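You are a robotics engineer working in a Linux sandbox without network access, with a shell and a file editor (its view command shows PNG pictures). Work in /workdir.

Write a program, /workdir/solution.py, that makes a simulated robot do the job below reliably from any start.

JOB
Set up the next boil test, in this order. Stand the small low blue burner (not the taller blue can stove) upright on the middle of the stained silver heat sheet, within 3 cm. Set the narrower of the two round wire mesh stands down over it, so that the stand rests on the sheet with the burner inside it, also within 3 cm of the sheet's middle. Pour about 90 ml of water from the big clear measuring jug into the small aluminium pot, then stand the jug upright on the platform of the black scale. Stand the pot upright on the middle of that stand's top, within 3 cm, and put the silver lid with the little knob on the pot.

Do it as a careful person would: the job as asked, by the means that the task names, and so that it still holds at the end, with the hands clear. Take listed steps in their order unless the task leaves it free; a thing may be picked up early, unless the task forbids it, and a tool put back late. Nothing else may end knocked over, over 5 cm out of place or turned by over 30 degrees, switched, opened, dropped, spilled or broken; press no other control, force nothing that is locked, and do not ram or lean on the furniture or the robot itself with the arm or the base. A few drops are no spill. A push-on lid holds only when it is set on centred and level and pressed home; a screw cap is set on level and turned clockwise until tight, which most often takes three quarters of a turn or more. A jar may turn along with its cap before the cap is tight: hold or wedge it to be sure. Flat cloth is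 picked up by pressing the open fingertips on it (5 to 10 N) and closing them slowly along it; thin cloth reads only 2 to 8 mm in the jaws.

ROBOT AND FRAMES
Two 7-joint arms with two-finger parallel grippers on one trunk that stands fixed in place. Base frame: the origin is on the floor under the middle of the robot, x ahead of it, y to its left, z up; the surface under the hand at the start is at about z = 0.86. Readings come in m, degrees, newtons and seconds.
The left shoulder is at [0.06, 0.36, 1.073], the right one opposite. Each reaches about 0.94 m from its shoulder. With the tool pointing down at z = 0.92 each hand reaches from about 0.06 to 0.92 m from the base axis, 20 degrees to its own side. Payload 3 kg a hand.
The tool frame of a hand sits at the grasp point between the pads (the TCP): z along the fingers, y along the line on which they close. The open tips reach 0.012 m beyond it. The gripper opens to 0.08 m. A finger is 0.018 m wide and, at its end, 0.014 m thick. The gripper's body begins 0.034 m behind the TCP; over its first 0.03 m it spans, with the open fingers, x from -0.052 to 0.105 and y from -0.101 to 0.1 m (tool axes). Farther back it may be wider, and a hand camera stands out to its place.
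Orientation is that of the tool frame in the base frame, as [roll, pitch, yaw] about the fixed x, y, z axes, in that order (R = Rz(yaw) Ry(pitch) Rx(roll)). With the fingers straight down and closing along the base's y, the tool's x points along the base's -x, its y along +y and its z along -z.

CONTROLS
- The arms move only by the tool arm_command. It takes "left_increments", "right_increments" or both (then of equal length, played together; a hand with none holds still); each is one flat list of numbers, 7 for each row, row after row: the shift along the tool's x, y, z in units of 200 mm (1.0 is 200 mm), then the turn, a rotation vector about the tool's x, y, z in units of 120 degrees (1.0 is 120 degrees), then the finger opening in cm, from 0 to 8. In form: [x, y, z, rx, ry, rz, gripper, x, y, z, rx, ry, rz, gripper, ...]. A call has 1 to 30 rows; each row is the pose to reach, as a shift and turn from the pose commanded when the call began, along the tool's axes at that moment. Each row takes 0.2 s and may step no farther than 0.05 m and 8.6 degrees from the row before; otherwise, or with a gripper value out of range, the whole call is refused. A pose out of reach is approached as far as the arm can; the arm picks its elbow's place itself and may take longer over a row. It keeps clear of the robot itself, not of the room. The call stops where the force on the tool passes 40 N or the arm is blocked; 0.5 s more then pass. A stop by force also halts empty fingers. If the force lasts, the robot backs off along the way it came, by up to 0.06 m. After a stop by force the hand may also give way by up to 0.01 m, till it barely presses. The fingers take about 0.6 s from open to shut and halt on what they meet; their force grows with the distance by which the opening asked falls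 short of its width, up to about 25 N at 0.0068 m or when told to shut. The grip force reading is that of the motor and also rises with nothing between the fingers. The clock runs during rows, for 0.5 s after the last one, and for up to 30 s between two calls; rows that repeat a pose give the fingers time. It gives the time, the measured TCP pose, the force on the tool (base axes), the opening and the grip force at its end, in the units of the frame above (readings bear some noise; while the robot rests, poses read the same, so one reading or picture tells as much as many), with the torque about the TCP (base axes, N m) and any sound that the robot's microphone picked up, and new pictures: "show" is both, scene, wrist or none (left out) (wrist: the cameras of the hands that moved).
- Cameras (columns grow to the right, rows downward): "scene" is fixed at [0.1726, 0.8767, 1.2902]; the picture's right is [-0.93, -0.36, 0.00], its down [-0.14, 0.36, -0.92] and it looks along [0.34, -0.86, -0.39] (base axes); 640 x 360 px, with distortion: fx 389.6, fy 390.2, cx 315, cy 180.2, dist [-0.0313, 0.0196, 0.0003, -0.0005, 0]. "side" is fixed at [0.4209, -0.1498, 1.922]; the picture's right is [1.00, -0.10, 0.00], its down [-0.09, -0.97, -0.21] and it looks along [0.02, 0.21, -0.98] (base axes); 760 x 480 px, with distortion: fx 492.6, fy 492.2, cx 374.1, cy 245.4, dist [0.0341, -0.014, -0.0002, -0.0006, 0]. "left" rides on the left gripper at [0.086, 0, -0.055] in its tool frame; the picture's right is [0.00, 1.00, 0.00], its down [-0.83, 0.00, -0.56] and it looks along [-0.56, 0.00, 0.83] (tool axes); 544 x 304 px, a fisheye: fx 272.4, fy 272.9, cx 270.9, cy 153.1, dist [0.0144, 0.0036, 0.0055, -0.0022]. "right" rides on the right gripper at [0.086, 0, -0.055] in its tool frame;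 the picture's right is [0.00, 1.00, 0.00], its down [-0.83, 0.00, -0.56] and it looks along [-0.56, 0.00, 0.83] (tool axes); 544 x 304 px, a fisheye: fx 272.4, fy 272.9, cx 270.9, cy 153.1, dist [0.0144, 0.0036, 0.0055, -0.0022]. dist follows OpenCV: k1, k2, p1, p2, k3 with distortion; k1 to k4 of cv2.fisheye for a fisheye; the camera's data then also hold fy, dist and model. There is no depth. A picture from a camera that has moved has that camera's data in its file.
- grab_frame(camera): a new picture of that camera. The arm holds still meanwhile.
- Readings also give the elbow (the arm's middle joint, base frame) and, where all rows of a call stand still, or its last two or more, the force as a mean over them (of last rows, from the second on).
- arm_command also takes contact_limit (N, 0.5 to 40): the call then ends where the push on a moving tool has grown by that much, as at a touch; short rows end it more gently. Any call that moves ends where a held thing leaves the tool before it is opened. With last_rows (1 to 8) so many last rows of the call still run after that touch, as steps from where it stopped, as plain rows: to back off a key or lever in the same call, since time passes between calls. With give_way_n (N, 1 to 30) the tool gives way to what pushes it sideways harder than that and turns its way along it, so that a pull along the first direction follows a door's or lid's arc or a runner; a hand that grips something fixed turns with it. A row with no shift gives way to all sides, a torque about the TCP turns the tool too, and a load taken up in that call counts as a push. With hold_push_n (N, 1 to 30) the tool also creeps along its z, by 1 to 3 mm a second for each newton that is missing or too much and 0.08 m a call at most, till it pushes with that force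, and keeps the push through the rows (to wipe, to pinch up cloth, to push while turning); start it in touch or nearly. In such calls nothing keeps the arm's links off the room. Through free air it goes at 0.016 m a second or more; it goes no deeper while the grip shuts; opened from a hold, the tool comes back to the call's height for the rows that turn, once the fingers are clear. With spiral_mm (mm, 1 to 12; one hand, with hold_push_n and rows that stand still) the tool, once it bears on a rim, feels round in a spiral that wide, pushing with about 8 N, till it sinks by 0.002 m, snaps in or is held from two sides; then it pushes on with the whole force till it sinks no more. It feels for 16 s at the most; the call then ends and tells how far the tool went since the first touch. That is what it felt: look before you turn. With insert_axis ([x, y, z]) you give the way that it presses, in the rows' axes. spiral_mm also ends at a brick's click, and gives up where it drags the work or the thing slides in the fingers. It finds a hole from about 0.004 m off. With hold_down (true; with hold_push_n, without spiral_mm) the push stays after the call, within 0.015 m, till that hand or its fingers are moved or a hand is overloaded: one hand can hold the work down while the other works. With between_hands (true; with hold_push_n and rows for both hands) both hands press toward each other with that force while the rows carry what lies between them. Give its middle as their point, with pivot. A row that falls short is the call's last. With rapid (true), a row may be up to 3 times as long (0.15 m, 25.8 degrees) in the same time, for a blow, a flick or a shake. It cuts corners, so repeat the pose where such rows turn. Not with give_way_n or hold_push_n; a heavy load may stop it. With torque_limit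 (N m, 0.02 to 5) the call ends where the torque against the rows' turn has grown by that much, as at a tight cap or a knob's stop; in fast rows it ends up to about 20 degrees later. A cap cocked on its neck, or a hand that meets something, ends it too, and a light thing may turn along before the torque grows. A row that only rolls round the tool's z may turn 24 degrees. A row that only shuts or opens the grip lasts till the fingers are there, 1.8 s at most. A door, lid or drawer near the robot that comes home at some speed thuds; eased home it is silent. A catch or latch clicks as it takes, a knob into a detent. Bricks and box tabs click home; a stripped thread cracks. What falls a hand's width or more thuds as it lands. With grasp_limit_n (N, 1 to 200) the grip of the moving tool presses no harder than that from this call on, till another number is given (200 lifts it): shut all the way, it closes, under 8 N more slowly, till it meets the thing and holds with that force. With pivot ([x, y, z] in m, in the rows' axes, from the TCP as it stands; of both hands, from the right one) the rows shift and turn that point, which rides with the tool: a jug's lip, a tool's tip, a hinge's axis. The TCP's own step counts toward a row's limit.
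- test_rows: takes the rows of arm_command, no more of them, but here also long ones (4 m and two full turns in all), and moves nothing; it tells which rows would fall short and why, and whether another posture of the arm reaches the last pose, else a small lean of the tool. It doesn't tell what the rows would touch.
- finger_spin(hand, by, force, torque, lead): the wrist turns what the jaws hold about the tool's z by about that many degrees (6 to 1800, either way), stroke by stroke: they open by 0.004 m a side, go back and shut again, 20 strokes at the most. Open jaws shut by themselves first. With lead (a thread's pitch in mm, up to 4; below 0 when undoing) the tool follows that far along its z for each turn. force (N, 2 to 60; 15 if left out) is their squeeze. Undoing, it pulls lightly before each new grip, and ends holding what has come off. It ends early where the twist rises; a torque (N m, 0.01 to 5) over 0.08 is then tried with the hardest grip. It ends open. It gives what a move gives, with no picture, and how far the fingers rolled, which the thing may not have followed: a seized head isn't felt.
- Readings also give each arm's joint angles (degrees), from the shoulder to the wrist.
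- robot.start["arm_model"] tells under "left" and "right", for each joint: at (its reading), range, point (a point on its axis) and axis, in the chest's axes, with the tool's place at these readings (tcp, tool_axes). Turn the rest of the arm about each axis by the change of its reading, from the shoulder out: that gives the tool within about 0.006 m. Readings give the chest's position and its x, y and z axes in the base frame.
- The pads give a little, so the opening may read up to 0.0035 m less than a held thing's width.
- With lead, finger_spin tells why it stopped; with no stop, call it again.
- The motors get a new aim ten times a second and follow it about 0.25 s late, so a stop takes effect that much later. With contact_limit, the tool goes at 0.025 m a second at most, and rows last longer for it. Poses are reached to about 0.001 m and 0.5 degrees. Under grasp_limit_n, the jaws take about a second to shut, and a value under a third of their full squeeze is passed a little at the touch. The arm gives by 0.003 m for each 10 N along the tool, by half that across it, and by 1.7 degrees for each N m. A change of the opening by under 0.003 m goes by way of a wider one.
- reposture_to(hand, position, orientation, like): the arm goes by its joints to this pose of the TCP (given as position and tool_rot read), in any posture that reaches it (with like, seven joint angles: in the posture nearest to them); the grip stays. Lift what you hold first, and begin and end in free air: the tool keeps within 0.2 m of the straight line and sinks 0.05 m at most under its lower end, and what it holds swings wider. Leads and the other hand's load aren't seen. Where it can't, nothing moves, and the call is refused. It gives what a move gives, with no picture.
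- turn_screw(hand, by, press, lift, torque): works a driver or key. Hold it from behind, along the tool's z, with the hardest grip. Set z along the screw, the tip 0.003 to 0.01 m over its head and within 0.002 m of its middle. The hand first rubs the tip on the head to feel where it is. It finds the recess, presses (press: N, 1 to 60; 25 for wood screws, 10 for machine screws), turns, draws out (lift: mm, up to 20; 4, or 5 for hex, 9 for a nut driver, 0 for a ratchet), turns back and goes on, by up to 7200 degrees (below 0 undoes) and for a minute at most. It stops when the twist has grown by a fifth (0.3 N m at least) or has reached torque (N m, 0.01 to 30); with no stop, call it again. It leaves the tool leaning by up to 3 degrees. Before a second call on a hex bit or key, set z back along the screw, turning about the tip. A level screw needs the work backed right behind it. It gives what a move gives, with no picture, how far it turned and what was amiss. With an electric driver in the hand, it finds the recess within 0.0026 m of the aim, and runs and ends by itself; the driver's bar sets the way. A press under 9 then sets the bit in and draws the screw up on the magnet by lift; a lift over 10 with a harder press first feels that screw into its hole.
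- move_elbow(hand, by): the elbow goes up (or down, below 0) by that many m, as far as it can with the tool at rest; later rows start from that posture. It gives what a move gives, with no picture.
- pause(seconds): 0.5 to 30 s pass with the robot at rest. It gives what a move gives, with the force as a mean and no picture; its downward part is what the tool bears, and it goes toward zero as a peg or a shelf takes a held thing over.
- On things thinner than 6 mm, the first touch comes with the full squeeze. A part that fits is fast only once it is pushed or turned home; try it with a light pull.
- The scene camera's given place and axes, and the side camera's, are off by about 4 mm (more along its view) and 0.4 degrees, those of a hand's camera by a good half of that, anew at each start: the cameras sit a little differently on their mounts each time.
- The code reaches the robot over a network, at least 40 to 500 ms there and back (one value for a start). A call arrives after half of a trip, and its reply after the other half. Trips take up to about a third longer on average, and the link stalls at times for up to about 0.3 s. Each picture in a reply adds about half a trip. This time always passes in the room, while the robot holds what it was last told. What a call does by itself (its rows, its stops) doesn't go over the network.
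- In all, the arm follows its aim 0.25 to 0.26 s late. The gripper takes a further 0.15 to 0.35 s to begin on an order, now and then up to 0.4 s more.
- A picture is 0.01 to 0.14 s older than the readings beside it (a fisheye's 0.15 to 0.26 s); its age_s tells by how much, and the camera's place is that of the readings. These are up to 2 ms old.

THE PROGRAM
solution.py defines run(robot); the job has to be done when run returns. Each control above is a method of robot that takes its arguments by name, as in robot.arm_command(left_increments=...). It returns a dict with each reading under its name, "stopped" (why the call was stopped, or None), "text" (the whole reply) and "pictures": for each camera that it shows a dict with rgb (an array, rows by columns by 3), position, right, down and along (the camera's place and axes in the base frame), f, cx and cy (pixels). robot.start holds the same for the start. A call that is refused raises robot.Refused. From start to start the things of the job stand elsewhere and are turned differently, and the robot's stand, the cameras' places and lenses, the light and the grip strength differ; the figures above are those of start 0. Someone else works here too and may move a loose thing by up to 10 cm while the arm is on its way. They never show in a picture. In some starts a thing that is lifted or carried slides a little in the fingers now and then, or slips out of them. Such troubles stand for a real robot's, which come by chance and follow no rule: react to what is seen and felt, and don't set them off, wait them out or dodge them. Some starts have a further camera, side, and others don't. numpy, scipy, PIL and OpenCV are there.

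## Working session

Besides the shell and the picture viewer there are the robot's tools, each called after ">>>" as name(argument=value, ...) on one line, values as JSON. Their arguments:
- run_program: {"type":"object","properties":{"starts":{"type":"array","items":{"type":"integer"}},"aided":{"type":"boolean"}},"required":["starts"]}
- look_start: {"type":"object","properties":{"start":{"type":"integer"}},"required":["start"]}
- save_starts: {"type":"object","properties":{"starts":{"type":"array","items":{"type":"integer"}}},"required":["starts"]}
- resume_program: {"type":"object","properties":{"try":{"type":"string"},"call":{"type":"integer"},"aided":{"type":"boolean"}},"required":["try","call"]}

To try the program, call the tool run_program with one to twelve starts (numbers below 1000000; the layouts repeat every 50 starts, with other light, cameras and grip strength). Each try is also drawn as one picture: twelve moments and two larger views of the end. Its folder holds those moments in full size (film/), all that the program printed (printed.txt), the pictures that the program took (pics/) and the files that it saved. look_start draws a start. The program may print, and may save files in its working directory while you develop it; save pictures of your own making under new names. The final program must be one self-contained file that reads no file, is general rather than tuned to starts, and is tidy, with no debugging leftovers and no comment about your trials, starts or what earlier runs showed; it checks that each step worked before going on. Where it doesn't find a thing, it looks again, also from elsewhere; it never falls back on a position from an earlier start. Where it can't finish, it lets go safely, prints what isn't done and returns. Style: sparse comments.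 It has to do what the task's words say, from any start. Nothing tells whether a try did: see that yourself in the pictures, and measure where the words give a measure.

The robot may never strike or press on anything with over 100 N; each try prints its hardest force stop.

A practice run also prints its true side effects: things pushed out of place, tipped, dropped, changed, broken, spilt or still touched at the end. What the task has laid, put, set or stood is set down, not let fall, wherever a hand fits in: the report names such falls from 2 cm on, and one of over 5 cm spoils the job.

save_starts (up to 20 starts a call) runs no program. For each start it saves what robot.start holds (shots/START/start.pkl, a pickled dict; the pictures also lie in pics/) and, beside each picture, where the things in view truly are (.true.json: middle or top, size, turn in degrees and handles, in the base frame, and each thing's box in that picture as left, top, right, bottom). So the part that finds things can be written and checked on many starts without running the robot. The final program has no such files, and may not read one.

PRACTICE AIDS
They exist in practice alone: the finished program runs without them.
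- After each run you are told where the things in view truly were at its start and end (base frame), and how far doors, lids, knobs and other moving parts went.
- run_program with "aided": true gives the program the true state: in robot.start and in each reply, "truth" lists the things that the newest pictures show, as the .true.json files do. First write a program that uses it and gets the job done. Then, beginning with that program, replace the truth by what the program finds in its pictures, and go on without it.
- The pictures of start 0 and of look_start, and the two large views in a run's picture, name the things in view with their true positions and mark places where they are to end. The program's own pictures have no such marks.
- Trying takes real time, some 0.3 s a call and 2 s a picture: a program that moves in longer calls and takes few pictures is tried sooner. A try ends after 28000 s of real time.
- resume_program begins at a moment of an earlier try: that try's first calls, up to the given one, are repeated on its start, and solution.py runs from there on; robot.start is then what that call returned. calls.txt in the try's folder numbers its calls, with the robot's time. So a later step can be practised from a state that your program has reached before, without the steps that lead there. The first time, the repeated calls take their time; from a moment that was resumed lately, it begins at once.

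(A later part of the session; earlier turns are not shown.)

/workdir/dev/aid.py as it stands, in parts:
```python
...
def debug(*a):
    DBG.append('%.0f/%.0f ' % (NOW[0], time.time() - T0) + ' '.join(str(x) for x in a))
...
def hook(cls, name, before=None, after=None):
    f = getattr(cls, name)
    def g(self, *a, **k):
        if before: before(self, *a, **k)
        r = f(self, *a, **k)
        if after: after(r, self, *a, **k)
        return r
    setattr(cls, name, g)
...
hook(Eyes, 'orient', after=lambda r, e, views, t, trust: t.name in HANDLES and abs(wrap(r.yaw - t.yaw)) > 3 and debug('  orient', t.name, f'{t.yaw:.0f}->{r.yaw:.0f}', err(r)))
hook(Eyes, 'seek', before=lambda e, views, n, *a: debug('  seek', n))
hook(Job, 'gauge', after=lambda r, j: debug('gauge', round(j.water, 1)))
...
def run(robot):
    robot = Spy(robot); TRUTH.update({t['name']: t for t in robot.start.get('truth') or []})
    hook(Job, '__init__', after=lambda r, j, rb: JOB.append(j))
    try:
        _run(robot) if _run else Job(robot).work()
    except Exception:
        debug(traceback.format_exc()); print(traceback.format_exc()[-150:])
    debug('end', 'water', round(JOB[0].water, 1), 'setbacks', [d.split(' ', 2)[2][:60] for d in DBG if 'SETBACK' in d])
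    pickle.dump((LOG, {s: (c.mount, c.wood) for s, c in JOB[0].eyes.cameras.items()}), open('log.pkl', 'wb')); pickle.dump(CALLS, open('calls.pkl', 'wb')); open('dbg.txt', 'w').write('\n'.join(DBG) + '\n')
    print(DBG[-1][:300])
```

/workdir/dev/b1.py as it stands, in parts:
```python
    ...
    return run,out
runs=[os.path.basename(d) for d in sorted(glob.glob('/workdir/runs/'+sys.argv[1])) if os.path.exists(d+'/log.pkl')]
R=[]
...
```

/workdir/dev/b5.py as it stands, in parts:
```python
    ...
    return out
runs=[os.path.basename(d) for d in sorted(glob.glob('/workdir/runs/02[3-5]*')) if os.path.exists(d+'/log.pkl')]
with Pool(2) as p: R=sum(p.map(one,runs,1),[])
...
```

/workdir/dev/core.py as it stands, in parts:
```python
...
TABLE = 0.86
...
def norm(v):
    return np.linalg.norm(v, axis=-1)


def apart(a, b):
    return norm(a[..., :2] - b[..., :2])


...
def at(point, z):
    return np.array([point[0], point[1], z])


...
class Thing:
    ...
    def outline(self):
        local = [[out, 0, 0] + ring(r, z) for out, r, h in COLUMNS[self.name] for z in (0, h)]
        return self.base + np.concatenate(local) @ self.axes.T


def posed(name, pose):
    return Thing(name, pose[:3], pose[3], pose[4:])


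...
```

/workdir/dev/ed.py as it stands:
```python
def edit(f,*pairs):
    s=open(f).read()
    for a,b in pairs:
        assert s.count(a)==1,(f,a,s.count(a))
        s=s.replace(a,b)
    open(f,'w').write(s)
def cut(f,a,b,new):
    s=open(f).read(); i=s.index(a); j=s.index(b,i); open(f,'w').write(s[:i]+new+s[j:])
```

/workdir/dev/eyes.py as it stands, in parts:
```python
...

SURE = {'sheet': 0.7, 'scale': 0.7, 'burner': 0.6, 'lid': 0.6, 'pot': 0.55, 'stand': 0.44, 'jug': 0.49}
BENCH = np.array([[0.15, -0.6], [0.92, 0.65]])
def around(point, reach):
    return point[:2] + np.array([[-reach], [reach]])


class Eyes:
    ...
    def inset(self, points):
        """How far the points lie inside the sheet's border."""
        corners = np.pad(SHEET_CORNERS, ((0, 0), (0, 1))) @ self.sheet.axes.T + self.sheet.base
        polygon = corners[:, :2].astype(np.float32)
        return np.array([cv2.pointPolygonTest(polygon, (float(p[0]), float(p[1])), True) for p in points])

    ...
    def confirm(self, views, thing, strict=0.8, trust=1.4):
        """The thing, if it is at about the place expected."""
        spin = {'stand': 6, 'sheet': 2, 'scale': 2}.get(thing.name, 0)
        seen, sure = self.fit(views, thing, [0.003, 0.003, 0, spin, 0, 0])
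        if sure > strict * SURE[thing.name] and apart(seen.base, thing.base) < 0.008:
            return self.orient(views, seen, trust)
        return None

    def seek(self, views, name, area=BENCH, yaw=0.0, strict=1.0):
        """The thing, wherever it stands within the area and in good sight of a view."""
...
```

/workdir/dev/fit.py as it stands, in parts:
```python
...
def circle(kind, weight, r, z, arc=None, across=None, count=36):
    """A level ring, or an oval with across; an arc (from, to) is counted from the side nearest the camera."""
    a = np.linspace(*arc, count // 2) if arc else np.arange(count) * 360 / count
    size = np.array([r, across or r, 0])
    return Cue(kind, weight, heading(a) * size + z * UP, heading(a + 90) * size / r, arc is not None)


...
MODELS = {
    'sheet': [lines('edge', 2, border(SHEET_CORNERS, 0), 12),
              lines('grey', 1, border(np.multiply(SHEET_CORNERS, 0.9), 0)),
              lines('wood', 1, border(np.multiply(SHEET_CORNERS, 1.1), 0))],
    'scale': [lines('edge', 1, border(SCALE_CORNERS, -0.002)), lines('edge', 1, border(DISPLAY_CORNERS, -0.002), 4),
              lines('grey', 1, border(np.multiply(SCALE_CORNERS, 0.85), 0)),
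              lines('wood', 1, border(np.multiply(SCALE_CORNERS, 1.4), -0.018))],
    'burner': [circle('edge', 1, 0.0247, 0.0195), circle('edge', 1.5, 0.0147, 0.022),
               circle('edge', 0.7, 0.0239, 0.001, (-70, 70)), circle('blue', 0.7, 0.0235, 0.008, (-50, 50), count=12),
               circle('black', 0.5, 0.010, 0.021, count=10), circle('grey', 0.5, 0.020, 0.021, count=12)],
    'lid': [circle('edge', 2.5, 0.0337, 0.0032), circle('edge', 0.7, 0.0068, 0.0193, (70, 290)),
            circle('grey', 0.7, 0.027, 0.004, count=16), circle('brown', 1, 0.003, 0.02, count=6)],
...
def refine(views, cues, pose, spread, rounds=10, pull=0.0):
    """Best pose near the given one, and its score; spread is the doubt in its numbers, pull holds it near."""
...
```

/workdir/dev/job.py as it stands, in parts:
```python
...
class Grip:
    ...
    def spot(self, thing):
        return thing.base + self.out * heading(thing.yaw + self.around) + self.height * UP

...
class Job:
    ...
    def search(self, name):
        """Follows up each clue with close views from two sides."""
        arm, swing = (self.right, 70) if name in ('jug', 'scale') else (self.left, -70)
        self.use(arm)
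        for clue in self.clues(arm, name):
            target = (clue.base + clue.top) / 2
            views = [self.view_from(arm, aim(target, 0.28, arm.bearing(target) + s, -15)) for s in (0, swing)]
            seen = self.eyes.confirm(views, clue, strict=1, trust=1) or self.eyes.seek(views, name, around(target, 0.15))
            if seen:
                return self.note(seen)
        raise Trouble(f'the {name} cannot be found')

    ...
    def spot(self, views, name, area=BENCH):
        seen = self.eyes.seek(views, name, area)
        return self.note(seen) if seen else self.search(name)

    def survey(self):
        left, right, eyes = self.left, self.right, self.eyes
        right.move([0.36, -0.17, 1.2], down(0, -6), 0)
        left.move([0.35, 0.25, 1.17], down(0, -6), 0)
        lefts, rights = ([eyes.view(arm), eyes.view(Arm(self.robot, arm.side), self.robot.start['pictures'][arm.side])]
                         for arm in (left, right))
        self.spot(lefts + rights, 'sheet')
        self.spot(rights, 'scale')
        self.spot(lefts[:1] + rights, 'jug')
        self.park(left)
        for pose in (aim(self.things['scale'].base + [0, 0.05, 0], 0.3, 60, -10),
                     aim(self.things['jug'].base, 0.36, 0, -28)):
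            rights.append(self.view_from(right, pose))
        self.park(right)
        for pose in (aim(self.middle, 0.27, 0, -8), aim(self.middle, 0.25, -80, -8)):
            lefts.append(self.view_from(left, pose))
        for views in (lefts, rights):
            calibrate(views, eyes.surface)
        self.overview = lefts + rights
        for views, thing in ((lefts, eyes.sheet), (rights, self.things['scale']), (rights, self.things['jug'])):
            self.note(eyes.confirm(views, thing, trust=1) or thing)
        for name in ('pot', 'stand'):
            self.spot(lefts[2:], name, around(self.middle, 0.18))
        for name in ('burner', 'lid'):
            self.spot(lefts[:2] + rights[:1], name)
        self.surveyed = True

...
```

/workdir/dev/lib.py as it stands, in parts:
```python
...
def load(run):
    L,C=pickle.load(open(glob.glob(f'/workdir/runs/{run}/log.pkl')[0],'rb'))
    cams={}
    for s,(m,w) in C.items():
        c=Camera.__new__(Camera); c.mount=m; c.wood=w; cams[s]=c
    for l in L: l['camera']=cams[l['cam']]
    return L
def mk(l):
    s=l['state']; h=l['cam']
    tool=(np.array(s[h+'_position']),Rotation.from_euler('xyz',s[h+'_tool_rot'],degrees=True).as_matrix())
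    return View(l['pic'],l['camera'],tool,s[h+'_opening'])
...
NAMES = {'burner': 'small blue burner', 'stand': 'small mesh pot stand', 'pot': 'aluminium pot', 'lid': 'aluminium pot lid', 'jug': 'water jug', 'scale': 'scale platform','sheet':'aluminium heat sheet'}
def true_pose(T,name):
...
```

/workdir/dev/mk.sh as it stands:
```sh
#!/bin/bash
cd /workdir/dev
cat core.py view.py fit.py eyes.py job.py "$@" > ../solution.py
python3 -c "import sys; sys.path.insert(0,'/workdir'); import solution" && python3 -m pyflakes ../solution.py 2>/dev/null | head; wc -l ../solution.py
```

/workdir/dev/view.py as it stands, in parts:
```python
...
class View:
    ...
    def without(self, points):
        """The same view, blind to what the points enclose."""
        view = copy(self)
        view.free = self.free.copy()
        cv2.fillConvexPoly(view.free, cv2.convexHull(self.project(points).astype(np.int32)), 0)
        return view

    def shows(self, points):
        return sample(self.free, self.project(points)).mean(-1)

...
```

View /workdir/m.png

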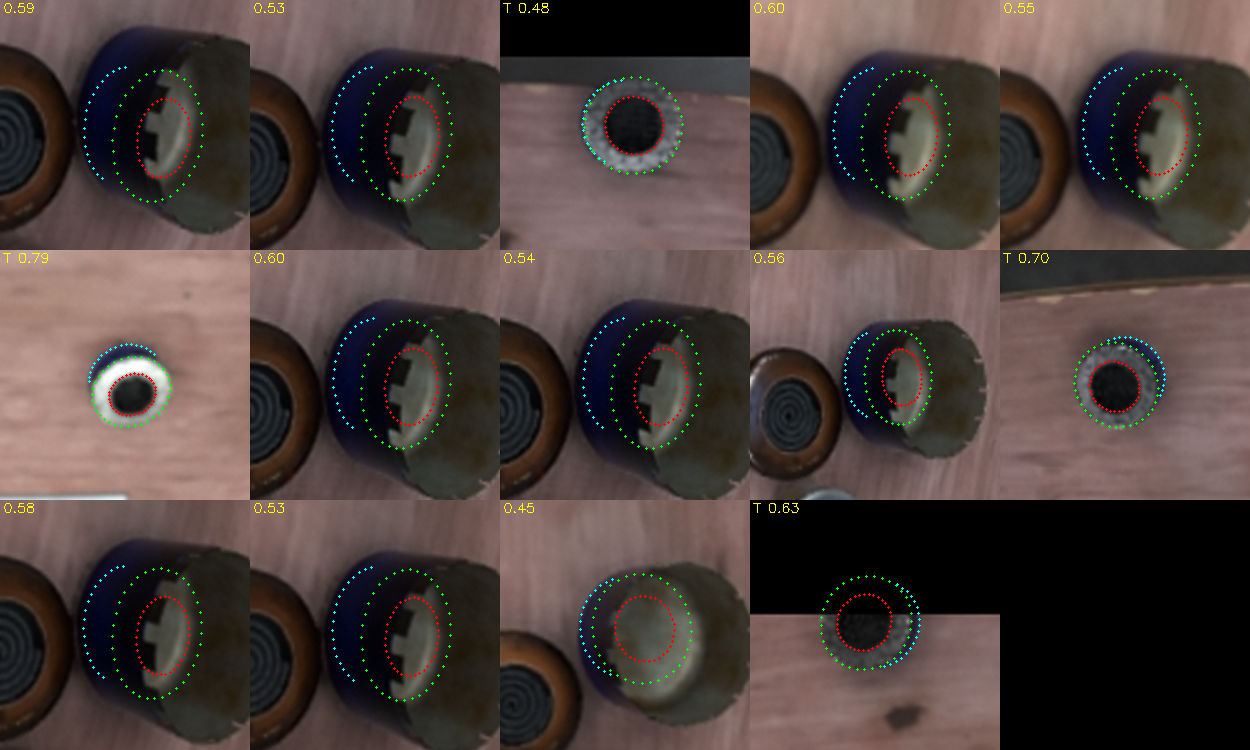

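```bash
cd /workdir/dev && python3 - <<'E'
from ed import *
edit('fit.py',("""    'burner': [circle('edge', 1, 0.0247, 0.0195), circle('edge', 1.5, 0.0147, 0.022),
               circle('edge', 0.7, 0.0239, 0.001, (-70, 70)), circle('blue', 0.7, 0.0235, 0.008, (-50, 50), count=12),
               circle('black', 0.5, 0.010, 0.021, count=10), circle('grey', 0.5, 0.020, 0.021, count=12)],
""","""    'burner': [circle('edge', 1.5, 0.0247, 0.0195), circle('edge', 2, 0.0147, 0.022),
               circle('edge', 0.5, 0.0239, 0.001, (-70, 70)), circle('blue', 0.3, 0.0235, 0.008, (-50, 50), count=12),
               circle('black', 0.6, 0.010, 0.021, count=10), circle('grey', 0.5, 0.020, 0.021, count=12)],
"""))
edit('job.py',("self.spot(lefts[:2] + rights[:1], name)","self.spot(lefts + rights[:1], name)"),
("""            seen = self.eyes.confirm(views, clue, strict=1, trust=1) or self.eyes.seek(views, name, around(target, 0.15))
""","""            seen = self.eyes.confirm(views, clue, 1, trust=1) or self.eyes.seek(views, name, around(target, 0.15))
"""))
E
export OMP_NUM_THREADS=1 OPENBLAS_NUM_THREADS=1; time python3 b1.py '02[1-5]*' burner | sed 's/np.float32//g'
cat > b7.py <<'E'
# scores and errors of a thing in all close views
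from lib import *
from multiprocessing import Pool
cv2.setNumThreads(1)
N=sys.argv[1]; M=MODELS[N]
def one(run):
    L=load(run); out=[]
    for i,l in enumerate(L):
        if i<8 or NAMES[N] not in l['now'] or l['cam']!='left': continue
        t=true_pose(l['truth'],N); v=mk(l); th=posed(N,t)
        if v.shows(th.outline())<0.5 or norm(v.origin-t[:3])>0.36: continue
        held=l['load'] and l['load'][0]==N
        if any(n!=N and n!='scale' and apart(p,t)<0.02 for n,p in l['things'].items()): continue
        if l['load'] and l['load'][0] not in (N,'stand'): v=v.without(posed(*l['load']).outline())
        if v.shows(th.outline())<0.5: continue
        kind='held' if held else l['tag'].replace('regard_load<','')[:14]
        sp=np.array([0.003,0.003,0.002*bool(held),0,0,0])
        p,s=refine([v],M,t+[0.001,-0.001,0,0,0,0],sp,7)
        out.append((kind,s,apart(p,t)*1000,abs(p[2]-t[2])*1000))
    return out
runs=[os.path.basename(d) for d in sorted(glob.glob('/workdir/runs/02[3-5]*')) if os.path.exists(d+'/log.pkl')]
with Pool(2) as p: R=sum(p.map(one,runs,1),[])
for k in sorted({r[0] for r in R}):
    A=np.array([r[1:] for r in R if r[0]==k]); P=lambda c,q:np.percentile(A[:,c],q)
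    print(k,len(A),P(0,[0,10,50]),P(1,[50,90,100]),P(2,[50,100]))
E
python3 b7.py burner
```

```text
burner true [0.7  0.75 0.8 ] false [0.54 0.57 0.58] missed []
   worst [('52', (0.7), (0.55), [0.18, 0.13]), ('26', (0.7), (0.55), [0.18, 0.13]), ('30', (0.74), (0.55), [0.18, 0.13]), ('36', (0.72), (0.52), [0.19, 0.12])]
held 82 [0.6  0.63 0.66] [1.47 2.41 3.62] [0.59 2.1 ]
hold<place_sta 26 [0.6  0.63 0.72] [0.94 1.57 1.75] [0. 0.]
look<hold<fetc 62 [0.65 0.71 0.74] [0.64 1.08 1.94] [0. 0.]
look<hold<move 2 [0.75 0.75 0.75] [0.34 0.4  0.41] [0. 0.]
look<hold<plac 55 [0.7  0.72 0.76] [0.81 1.35 2.24] [0. 0.]
look<peek 19 [0.62 0.62 0.63] [0.96 1.44 1.61] [0. 0.]
look<peek<plac 8 [0.62 0.62 0.63] [0.72 1.13 1.18] [0. 0.]
look<set_down< 31 [0.61 0.64 0.68] [0.68 1.09 2.07] [0. 0.]
search<g<work 6 [0.61 0.62 0.7 ] [0.67 0.84 0.93] [0. 0.]
set_down<g 28 [0.52 0.56 0.58] [0.94 2.22 2.84] [0. 0.]
real	4m21.480s
user	8m20.435s
sys	0m8.636s
```

```bash
cd /workdir/dev && sed -i "s/'burner': 0.6,/'burner': 0.57,/" eyes.py && python3 - <<'E'
from ed import *
edit('aid.py',("hook(Eyes, 'seek', before=lambda e, views, n, *a: debug('  seek', n))","hook(Eyes, 'seek', before=lambda e, views, n, *a, **k: debug('  seek', n))"),
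("    print(DBG[-1][:300])","    print(DBG[-1][:200])"))
E
cat > fault.py <<'E'


def _corrupt(r, j):
    k = int(abs(j.left.robot.start['left_position'][0]) * 1e4) % 2
    for n, d in ((('stand', [-0.13, 0.2]), ('lid', [0.05, -0.2])) if k else (('burner', [0.1, 0.22]), ('jug', [0.2, -0.1]), ('pot', [-0.13, 0.27]))):
        j.things[n] = Thing(n, at(j.things[n].base[:2] + d, TABLE)); j.missing.add(n)
        debug('CORRUPT', n)
hook(Job, 'survey', after=_corrupt)
E
./mk.sh aid.py fault.py
```

```text
1337 ../solution.py
```

>>> run_program(starts=[51,72,30,31,56,57], aided=true)

```text
start 51: the program ran to its end; ended at 278 s after 128 calls; force stops 0; side effects: none; picture: runs/026_start51/film.png
truly, at the start (base frame, m): small blue burner middle [0.43, 0.164, 0.871], turned 127.0 degrees; aluminium heat sheet middle [0.744, 0.179, 0.861], turned -90.0 degrees; small mesh pot stand middle [0.789, 0.218, 0.88], turned -62.0 degrees; water jug middle [0.453, -0.018, 0.932], turned 64.0 degrees; aluminium pot middle [0.761, 0.113, 0.891], turned -90.0 degrees; scale platform top [0.562, -0.27, 0.878], turned -90.0 degrees; small mesh pot stand top top [0.789, 0.218, 0.898], turned -90.0 degrees; aluminium pot lid middle [0.42, 0.322, 0.87], turned -145.0 degrees; black digital scale middle [0.54, -0.27, 0.869], turned -90.0 degrees; scale power button middle [0.482, -0.227, 0.876], slid to -0.0 (shut 0.0, open 0.002); enamel mug middle [0.75, -0.32, 0.9], turned -120.0 degrees; white bottle cap middle [0.79, -0.195, 0.867], turned -90.0 degrees; scale tare button middle [0.482, -0.313, 0.876], slid to -0.0 (shut 0.0, open 0.002); teaspoon middle [0.655, -0.35, 0.867], turned -87.0 degrees; thermometer probe middle [0.906, 0.072, 0.981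], turned -90.0 degrees; kit bin lid middle [0.988, -0.075, 1.023], turned to -0.0 degrees (shut 0.0, open 110.0)
truly, at the end (base frame, m): small blue burner middle [0.43, 0.164, 0.871], turned 127.0 degrees; aluminium heat sheet middle [0.744, 0.179, 0.861], turned -90.0 degrees; small mesh pot stand middle [0.789, 0.218, 0.88], turned -62.0 degrees; water jug middle [0.453, -0.018, 0.932], turned 64.0 degrees; aluminium pot middle [0.761, 0.113, 0.891], turned -90.0 degrees; scale platform top [0.562, -0.27, 0.878], turned -90.0 degrees; small mesh pot stand top top [0.789, 0.218, 0.898], turned -90.0 degrees; aluminium pot lid middle [0.42, 0.322, 0.87], turned -145.0 degrees; scale tare button middle [0.482, -0.313, 0.876], slid to -0.0 (shut 0.0, open 0.002); scale power button middle [0.482, -0.227, 0.876], slid to -0.0 (shut 0.0, open 0.002); black digital scale middle [0.54, -0.27, 0.869], turned -90.0 degrees; teaspoon middle [0.655, -0.35, 0.867], turned -87.0 degrees; sponge middle [0.69, -0.515, 0.876]
truly, parts that move: scale power button slides from 0 (shut) to 2 (open) mm: -0 at the start, -0 to -0 on the way, -0 at the end; scale tare button slides from 0 (shut) to 2 (open) mm: -0 at the start, -0 to -0 on the way, -0 at the end; kit bin lid turns from 0 (shut) to 110 (open) degrees: -0 at the start, -0 to -0 on the way, -0 at the end; lighter trigger slides from 0 (shut) to 3 (open) mm: -0 at the start, -0 to -0 on the way, -0 at the end; stopwatch start button slides from 0 (shut) to 2 (open) mm: -0 at the start, -0 to -0 on the way, -0 at the end; thermometer power button slides from 0 (shut) to 2 (open) mm: -0 at the start, -0 to -0 on the way, -0 at the end; thermometer unit button slides from 0 (shut) to 2 (open) mm: -0 at the start, -0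 to -0 on the way, -0 at the end
Trying again: the left arm stopped: fell short
Trying again: the left arm stopped: fell short
Trying again: the left arm stopped: fell short
Trying again: the left arm stopped: fell short
Stopped: the left arm stopped: fell short
Not done: moving the pot aside; the burner on the sheet; the stand over the burner; the water in the pot; the jug on the scale; the pot on the stand; the lid on the pot; finding the pot again
Water poured, by weight: 0 ml
278/470 end water 0.0 setbacks ['the left arm stopped: fell short ', 'the left arm stopped: fell short ', 'the left arm stopped: fell short ', 'the left arm stopped: fell short REGRIP']

start 72: the program ran to its end; ended at 721 s after 265 calls; force stops 0; side effects: none; picture: runs/026_start72/film.png
truly, at the start (base frame, m): small blue burner middle [0.248, 0.128, 0.871], turned 56.0 degrees; aluminium heat sheet middle [0.594, 0.08, 0.861], turned -90.0 degrees; small mesh pot stand middle [0.639, 0.118, 0.88], turned -62.0 degrees; water jug middle [0.36, -0.07, 0.932], turned -81.0 degrees; aluminium pot middle [0.611, 0.013, 0.891], turned -90.0 degrees; scale platform top [0.412, -0.37, 0.878], turned -90.0 degrees; small mesh pot stand top top [0.639, 0.118, 0.898], turned -90.0 degrees; aluminium pot lid middle [0.398, 0.222, 0.87], turned -179.0 degrees; thermometer probe middle [0.756, -0.028, 0.981], turned -90.0 degrees; white bottle cap middle [0.64, -0.295, 0.867], turned -90.0 degrees; scale power button middle [0.332, -0.327, 0.876], slid to -0.0 (shut 0.0, open 0.002); kit bin lid middle [0.839, -0.175, 1.023], turned to -0.0 degrees (shut 0.0, open 110.0); black digital scale middle [0.39, -0.37, 0.869], turned -90.0 degrees; square mesh trivet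 middle [0.595, 0.345, 0.861], turned -82.0 degrees; clear water bottle middle [0.752, -0.021, 0.958], turned -90.0 degrees; braided probe lead middle [0.763, -0.038, 0.937]
truly, at the end (base frame, m): small blue burner middle [0.585, 0.077, 0.873], turned 56.0 degrees; aluminium heat sheet middle [0.594, 0.08, 0.861], turned -90.0 degrees; small mesh pot stand middle [0.584, 0.078, 0.88], turned -69.0 degrees; water jug middle [0.411, -0.356, 0.95], turned 91.0 degrees; aluminium pot middle [0.589, 0.077, 0.928], turned -121.0 degrees; scale platform top [0.412, -0.37, 0.878], turned -90.0 degrees; small mesh pot stand top top [0.584, 0.078, 0.898], turned -97.0 degrees; aluminium pot lid middle [0.584, 0.079, 0.966], turned -179.0 degrees; scale tare button middle [0.332, -0.413, 0.876], slid to -0.0 (shut 0.0, open 0.002); black digital scale middle [0.39, -0.37, 0.869], turned -90.0 degrees; scale power button middle [0.332, -0.327, 0.876], slid to -0.0 (shut 0.0, open 0.002); teaspoon middle [0.505, -0.45, 0.867], turned -87.0 degrees; lighter trigger middle [0.517, 0.54, 0.881], slid to -0.0 (shut 0.0, open 0.003); green long lighter middle [0.519, 0.513, 0.87], turned -86.0 degrees; enamel mug middle [0.6, -0.42, 0.9], turned -120.0 degrees; square mesh trivet middle [0.595, 0.345, 0.861], turned -82.0 degrees
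truly, parts that move: scale power button slides from 0 (shut) to 2 (open) mm: -0 at the start, -0 to -0 on the way, -0 at the end; kit bin lid turns from 0 (shut) to 110 (open) degrees: -0 at the start, -0 to -0 on the way, -0 at the end; scale tare button slides from 0 (shut) to 2 (open) mm: -0 at the start, -0 to -0 on the way, -0 at the end; lighter trigger slides from 0 (shut) to 3 (open) mm: -0 at the start, -0 to -0 on the way, -0 at the end; stopwatch start button slides from 0 (shut) to 2 (open) mm: -0 at the start, -0 to -0 on the way, -0 at the end; stopwatch reset button slides from 0 (shut) to 2 (open) mm: -0 at the start, -0 to -0 on the way, -0 at the end
Trying again: the stand is not where it was
The boil test is set up.
Water poured, by weight: 90 ml
720/1430 end water 90.4 setbacks ['the stand is not where it was ']

start 30: the program ran to its end; ended at 726 s after 257 calls; force stops 0; side effects: none; picture: runs/026_start30/film.png
truly, at the start (base frame, m): small blue burner middle [0.368, 0.128, 0.871], turned -136.0 degrees; aluminium heat sheet middle [0.694, 0.229, 0.861], turned -90.0 degrees; small mesh pot stand middle [0.739, 0.268, 0.88], turned -62.0 degrees; water jug middle [0.402, -0.035, 0.932], turned -45.0 degrees; aluminium pot middle [0.711, 0.163, 0.891], turned -90.0 degrees; scale platform top [0.512, -0.22, 0.878], turned -90.0 degrees; small mesh pot stand top top [0.739, 0.268, 0.898], turned -90.0 degrees; aluminium pot lid middle [0.518, 0.358, 0.87], turned -160.0 degrees; thermometer probe middle [0.856, 0.122, 0.981], turned -90.0 degrees; square mesh trivet middle [0.695, 0.495, 0.861], turned -82.0 degrees; kit bin lid middle [0.938, -0.025, 1.023], turned to -0.0 degrees (shut 0.0, open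 110.0); white bottle cap middle [0.74, -0.145, 0.867], turned -90.0 degrees; scale power button middle [0.432, -0.177, 0.876], slid to -0.0 (shut 0.0, open 0.002); enamel mug middle [0.7, -0.27, 0.9], turned -120.0 degrees; black digital scale middle [0.49, -0.22, 0.869], turned -90.0 degrees; small measuring cup middle [0.795, 0.505, 0.88], turned -70.0 degrees
truly, at the end (base frame, m): small blue burner middle [0.686, 0.227, 0.873], turned -87.0 degrees; aluminium heat sheet middle [0.694, 0.229, 0.861], turned -90.0 degrees; small mesh pot stand middle [0.685, 0.228, 0.88], turned -65.0 degrees; water jug middle [0.506, -0.205, 0.95], turned 119.0 degrees; aluminium pot middle [0.691, 0.229, 0.928], turned -90.0 degrees; scale platform top [0.512, -0.22, 0.878], turned -90.0 degrees; small mesh pot stand top top [0.685, 0.228, 0.898], turned -93.0 degrees; aluminium pot lid middle [0.686, 0.229, 0.966], turned -159.0 degrees; scale tare button middle [0.432, -0.263, 0.876], slid to -0.0 (shut 0.0, open 0.002); black digital scale middle [0.49, -0.22, 0.869], turned -90.0 degrees; scale power button middle [0.432, -0.177, 0.876], slid to -0.0 (shut 0.0, open 0.002); teaspoon middle [0.605, -0.3, 0.867], turned -87.0 degrees; sponge middle [0.64, -0.465, 0.876]
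truly, parts that move: kit bin lid turns from 0 (shut) to 110 (open) degrees: -0 at the start, -0 to -0 on the way, -0 at the end; scale power button slides from 0 (shut) to 2 (open) mm: -0 at the start, -0 to -0 on the way, -0 at the end; scale tare button slides from 0 (shut) to 2 (open) mm: -0 at the start, -0 to -0 on the way, -0 at the end; lighter trigger slides from 0 (shut) to 3 (open) mm: -0 at the start, -0 to -0 on the way, -0 at the end; stopwatch start button slides from 0 (shut) to 2 (open) mm: -0 at the start, -0 to -0 on the way, -0 at the end; stopwatch reset button slides from 0 (shut) to 2 (open) mm: -0 at the start, -0 to -0 on the way, -0 at the end; thermometer power button slides from 0 (shut) to 2 (open) mm: -0 at the start, -0 to -0 on the way, -0 at the end
The boil test is set up.
Water poured, by weight: 85 ml
726/1457 end water 85.1 setbacks []

start 31: the program ran to its end; ended at 764 s after 263 calls; force stops 0; side effects: none; picture: runs/026_start31/film.png
truly, at the start (base frame, m): small blue burner middle [0.461, 0.366, 0.871], turned -5.0 degrees; aluminium heat sheet middle [0.644, 0.179, 0.861], turned -90.0 degrees; small mesh pot stand middle [0.689, 0.218, 0.88], turned -62.0 degrees; water jug middle [0.335, -0.113, 0.932], turned 165.0 degrees; aluminium pot middle [0.661, 0.113, 0.891], turned -90.0 degrees; scale platform top [0.462, -0.27, 0.878], turned -90.0 degrees; small mesh pot stand top top [0.689, 0.218, 0.898], turned -90.0 degrees; aluminium pot lid middle [0.405, 0.165, 0.87], turned 120.0 degrees; square mesh trivet middle [0.645, 0.445, 0.861], turned -82.0 degrees; scale power button middle [0.382, -0.227, 0.876], slid to -0.0 (shut 0.0, open 0.002); flat brown burner middle [0.765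, 0.285, 0.867], turned -30.0 degrees; black digital scale middle [0.44, -0.27, 0.869], turned -90.0 degrees; thermometer probe middle [0.806, 0.072, 0.981], turned -90.0 degrees; small measuring cup middle [0.745, 0.455, 0.88], turned -70.0 degrees; white bottle cap middle [0.69, -0.195, 0.867], turned -90.0 degrees; silver snuffer cap middle [0.799, 0.221, 0.869], turned -90.0 degrees
truly, at the end (base frame, m): small blue burner middle [0.637, 0.178, 0.873], turned -1.0 degrees; aluminium heat sheet middle [0.644, 0.179, 0.861], turned -90.0 degrees; small mesh pot stand middle [0.637, 0.18, 0.88], turned -62.0 degrees; water jug middle [0.459, -0.255, 0.95], turned 97.0 degrees; aluminium pot middle [0.641, 0.178, 0.928], turned -89.0 degrees; scale platform top [0.462, -0.27, 0.878], turned -90.0 degrees; small mesh pot stand top top [0.637, 0.18, 0.898], turned -90.0 degrees; aluminium pot lid middle [0.636, 0.178, 0.966], turned 120.0 degrees; scale tare button middle [0.382, -0.313, 0.876], slid to -0.0 (shut 0.0, open 0.002); black digital scale middle [0.44, -0.27, 0.869], turned -90.0 degrees; scale power button middle [0.382, -0.227, 0.876], slid to -0.0 (shut 0.0, open 0.002); teaspoon middle [0.555, -0.35, 0.867], turned -87.0 degrees; sponge middle [0.59, -0.515, 0.876]; lighter trigger middle [0.567, 0.64, 0.881], slid to -0.0 (shut 0.0, open 0.003); square mesh trivet middle [0.645, 0.445, 0.861], turned -82.0 degrees; enamel mug middle [0.65, -0.32, 0.9], turned -120.0 degrees
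truly, parts that move: scale power button slides from 0 (shut) to 2 (open) mm: -0 at the start, -0 to -0 on the way, -0 at the end; scale tare button slides from 0 (shut) to 2 (open) mm: -0 at the start, -0 to -0 on the way, -0 at the end; lighter trigger slides from 0 (shut) to 3 (open) mm: -0 at the start, -0 to -0 on the way, -0 at the end; stopwatch start button slides from 0 (shut) to 2 (open) mm: -0 at the start, -0 to -0 on the way, -0 at the end; stopwatch reset button slides from 0 (shut) to 2 (open) mm: -0 at the start, -0 to -0 on the way, -0 at the end; thermometer power button slides from 0 (shut) to 2 (open) mm: -0 at the start, -0 to -0 on the way, -0 at the end; thermometer unit button slides from 0 (shut) to 2 (open) mm: -0 at the start, -0 to -0 on the way, -0 at the end; kit bin lid turns from 0 (shut) to 110 (open) degrees: -0 at the start, -0 to -0 on the way, -0 at the end
The boil test is set up.
Water poured, by weight: 91 ml
764/1483 end water 91.4 setbacks []

start 56: the program ran to its end; ended at 804 s after 267 calls; force stops 0; side effects: none; picture: runs/026_start56/film.png
truly, at the start (base frame, m): small blue burner middle [0.388, 0.123, 0.871], turned -126.0 degrees; aluminium heat sheet middle [0.694, 0.129, 0.861], turned -90.0 degrees; small mesh pot stand middle [0.739, 0.168, 0.88], turned -62.0 degrees; water jug middle [0.462, -0.137, 0.932], turned 3.0 degrees; aluminium pot middle [0.711, 0.063, 0.891], turned -90.0 degrees; scale platform top [0.512, -0.32, 0.878], turned -90.0 degrees; small mesh pot stand top top [0.739, 0.168, 0.898], turned -90.0 degrees; aluminium pot lid middle [0.462, 0.294, 0.87], turned -1.0 degrees; thermometer probe middle [0.856, 0.022, 0.981], turned -90.0 degrees; kit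 bin lid middle [0.938, -0.125, 1.023], turned to -0.0 degrees (shut 0.0, open 110.0); white bottle cap middle [0.74, -0.245, 0.867], turned -90.0 degrees; enamel mug middle [0.7, -0.37, 0.9], turned -120.0 degrees; square mesh trivet middle [0.695, 0.395, 0.861], turned -82.0 degrees; black digital scale middle [0.49, -0.32, 0.869], turned -90.0 degrees; scale power button middle [0.432, -0.277, 0.876], slid to -0.0 (shut 0.0, open 0.002); green fuel cap middle [0.875, 0.485, 0.984], turned -75.0 degrees
truly, at the end (base frame, m): small blue burner middle [0.684, 0.127, 0.873], turned -125.0 degrees; aluminium heat sheet middle [0.694, 0.129, 0.861], turned -90.0 degrees; small mesh pot stand middle [0.685, 0.128, 0.88], turned -61.0 degrees; water jug middle [0.511, -0.305, 0.95], turned 91.0 degrees; aluminium pot middle [0.688, 0.125, 0.928], turned -89.0 degrees; scale platform top [0.512, -0.32, 0.878], turned -90.0 degrees; small mesh pot stand top top [0.685, 0.128, 0.898], turned -89.0 degrees; aluminium pot lid middle [0.683, 0.125, 0.966], turned -1.0 degrees; scale tare button middle [0.432, -0.363, 0.876], slid to -0.0 (shut 0.0, open 0.002); scale power button middle [0.432, -0.277, 0.876], slid to -0.0 (shut 0.0, open 0.002); black digital scale middle [0.49, -0.32, 0.869], turned -90.0 degrees; teaspoon middle [0.605, -0.4, 0.867], turned -87.0 degrees; lighter trigger middle [0.617, 0.59, 0.881], slid to -0.0 (shut 0.0, open 0.003); sponge middle [0.64, -0.565, 0.876]; green long lighter middle [0.619, 0.563, 0.87], turned -86.0 degrees; enamel mug middle [0.7, -0.37, 0.9], turned -120.0 degrees
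truly, parts that move: kit bin lid turns from 0 (shut) to 110 (open) degrees: -0 at the start, -0 to -0 on the way, -0 at the end; scale power button slides from 0 (shut) to 2 (open) mm: -0 at the start, -0 to -0 on the way, -0 at the end; scale tare button slides from 0 (shut) to 2 (open) mm: -0 at the start, -0 to -0 on the way, -0 at the end; lighter trigger slides from 0 (shut) to 3 (open) mm: -0 at the start, -0 to -0 on the way, -0 at the end; stopwatch start button slides from 0 (shut) to 2 (open) mm: -0 at the start, -0 to -0 on the way, -0 at the end; thermometer power button slides from 0 (shut) to 2 (open) mm: -0 at the start, -0 to -0 on the way, -0 at the end; thermometer unit button slides from 0 (shut) to 2 (open) mm: -0 at the start, -0 to -0 on the way, -0 at the end
The boil test is set up.
Water poured, by weight: 94 ml
804/1549 end water 94.5 setbacks []

start 57: the program ran to its end; ended at 291 s after 129 calls; force stops 0; side effects: none; picture: runs/026_start57/film.png
truly, at the start (base frame, m): small blue burner middle [0.41, 0.103, 0.871], turned -20.0 degrees; aluminium heat sheet middle [0.744, 0.129, 0.861], turned -90.0 degrees; small mesh pot stand middle [0.789, 0.168, 0.88], turned -62.0 degrees; water jug middle [0.463, -0.109, 0.932], turned 56.0 degrees; aluminium pot middle [0.761, 0.063, 0.891], turned -90.0 degrees; scale platform top [0.562, -0.32, 0.878], turned -90.0 degrees; small mesh pot stand top top [0.789, 0.168, 0.898], turned -90.0 degrees; aluminium pot lid middle [0.529, 0.414, 0.87], turned 39.0 degrees; scale power button middle [0.482, -0.277, 0.876], slid to -0.0 (shut 0.0, open 0.002); black digital scale middle [0.54, -0.32, 0.869], turned -90.0 degrees; scale tare button middle [0.482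, -0.363, 0.876], slid to -0.0 (shut 0.0, open 0.002); square mesh trivet middle [0.745, 0.395, 0.861], turned -82.0 degrees; thermometer probe middle [0.906, 0.022, 0.981], turned -90.0 degrees; enamel mug middle [0.75, -0.37, 0.9], turned -120.0 degrees; flat brown burner middle [0.865, 0.235, 0.867], turned -30.0 degrees
truly, at the end (base frame, m): small blue burner middle [0.41, 0.103, 0.871], turned -20.0 degrees; aluminium heat sheet middle [0.744, 0.129, 0.861], turned -90.0 degrees; small mesh pot stand middle [0.789, 0.168, 0.88], turned -62.0 degrees; water jug middle [0.463, -0.109, 0.932], turned 56.0 degrees; aluminium pot middle [0.761, 0.063, 0.891], turned -90.0 degrees; scale platform top [0.562, -0.32, 0.878], turned -90.0 degrees; small mesh pot stand top top [0.789, 0.168, 0.898], turned -90.0 degrees; aluminium pot lid middle [0.529, 0.414, 0.87], turned 39.0 degrees; scale tare button middle [0.482, -0.363, 0.876], slid to -0.0 (shut 0.0, open 0.002); scale power button middle [0.482, -0.277, 0.876], slid to -0.0 (shut 0.0, open 0.002); black digital scale middle [0.54, -0.32, 0.869], turned -90.0 degrees; teaspoon middle [0.655, -0.4, 0.867], turned -87.0 degrees; lighter trigger middle [0.667, 0.59, 0.881], slid to -0.0 (shut 0.0, open 0.003)
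truly, parts that move: scale power button slides from 0 (shut) to 2 (open) mm: -0 at the start, -0 to -0 on the way, -0 at the end; scale tare button slides from 0 (shut) to 2 (open) mm: -0 at the start, -0 to -0 on the way, -0 at the end; lighter trigger slides from 0 (shut) to 3 (open) mm: -0 at the start, -0 to -0 on the way, -0 at the end; stopwatch start button slides from 0 (shut) to 2 (open) mm: -0 at the start, -0 to -0 on the way, -0 at the end; thermometer power button slides from 0 (shut) to 2 (open) mm: -0 at the start, -0 to -0 on the way, -0 at the end; thermometer unit button slides from 0 (shut) to 2 (open) mm: -0 at the start, -0 to -0 on the way, -0 at the end
Trying again: the left arm stopped: fell short
Trying again: the left arm stopped: fell short
Trying again: the left arm stopped: fell short
Trying again: the left arm stopped: fell short
Stopped: the left arm stopped: fell short
Not done: moving the pot aside; the burner on the sheet; the stand over the burner; the water in the pot; the jug on the scale; the pot on the stand; the lid on the pot; finding the pot again
Water poured, by weight: 0 ml
291/512 end water 0.0 setbacks ['the left arm stopped: fell short ', 'the left arm stopped: fell short ', 'the left arm stopped: fell short ', 'the left arm stopped: fell short REGRIP']
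```

```bash
cd /workdir/dev; ls; wc -l core.py view.py fit.py eyes.py job.py; cat mk.sh; ls ../runs | tail -30
```

```text
A.pkl
aid.py
b1.py
b2.py
b3.py
b4.py
b5.py
b6.py
b7.py
base.py
cands.pkl
col.py
core.py
e1.py
e2.py
e3.py
e4.py
e5.py
e6.py
e7.py
e8.py
ed.py
eyes.py
fault.py
fit.py
geo.py
job.py
lib.py
ls.py
mk.sh
mont.py
mounts.pkl
old
p1.py
p10.py
p11.py
p12.py
p13.py
p14.py
p15.py
p16.py
p17.py
p18.py
p19.py
p2.py
p20.py
p21.py
p22.py
p23.py
p24.py
p25.py
p26.py
p3.py
p4.py
p5.py
p6.py
p7.py
p8.py
p9.py
sm.sh
t1.py
t10.py
t11.py
t12.py
t13.py
t14.py
t2.py
t3.py
t4.py
t5.py
t6.py
t7.py
t8.py
t9.py
view.py
w1.py
w2.py
x1.py
x2.py
x3.py
x4.py
  272 core.py
  137 view.py
  181 fit.py
   91 eyes.py
  569 job.py
 1250 total
#!/bin/bash
cd /workdir/dev
cat core.py view.py fit.py eyes.py job.py "$@" > ../solution.py
python3 -c "import sys; sys.path.insert(0,'/workdir'); import solution" && python3 -m pyflakes ../solution.py 2>/dev/null | head; wc -l ../solution.py
023_start19
023_start25
023_start27
023_start81
024_start28
024_start29
024_start30
024_start32
024_start33
024_start36
024_start37
024_start39
025_start51
025_start52
025_start53
025_start55
025_start64
025_start65
025_start70
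025_start71
025_start72
025_start73
025_start74
025_start84
026_start30
026_start31
026_start51
026_start56
026_start57
026_start72
```

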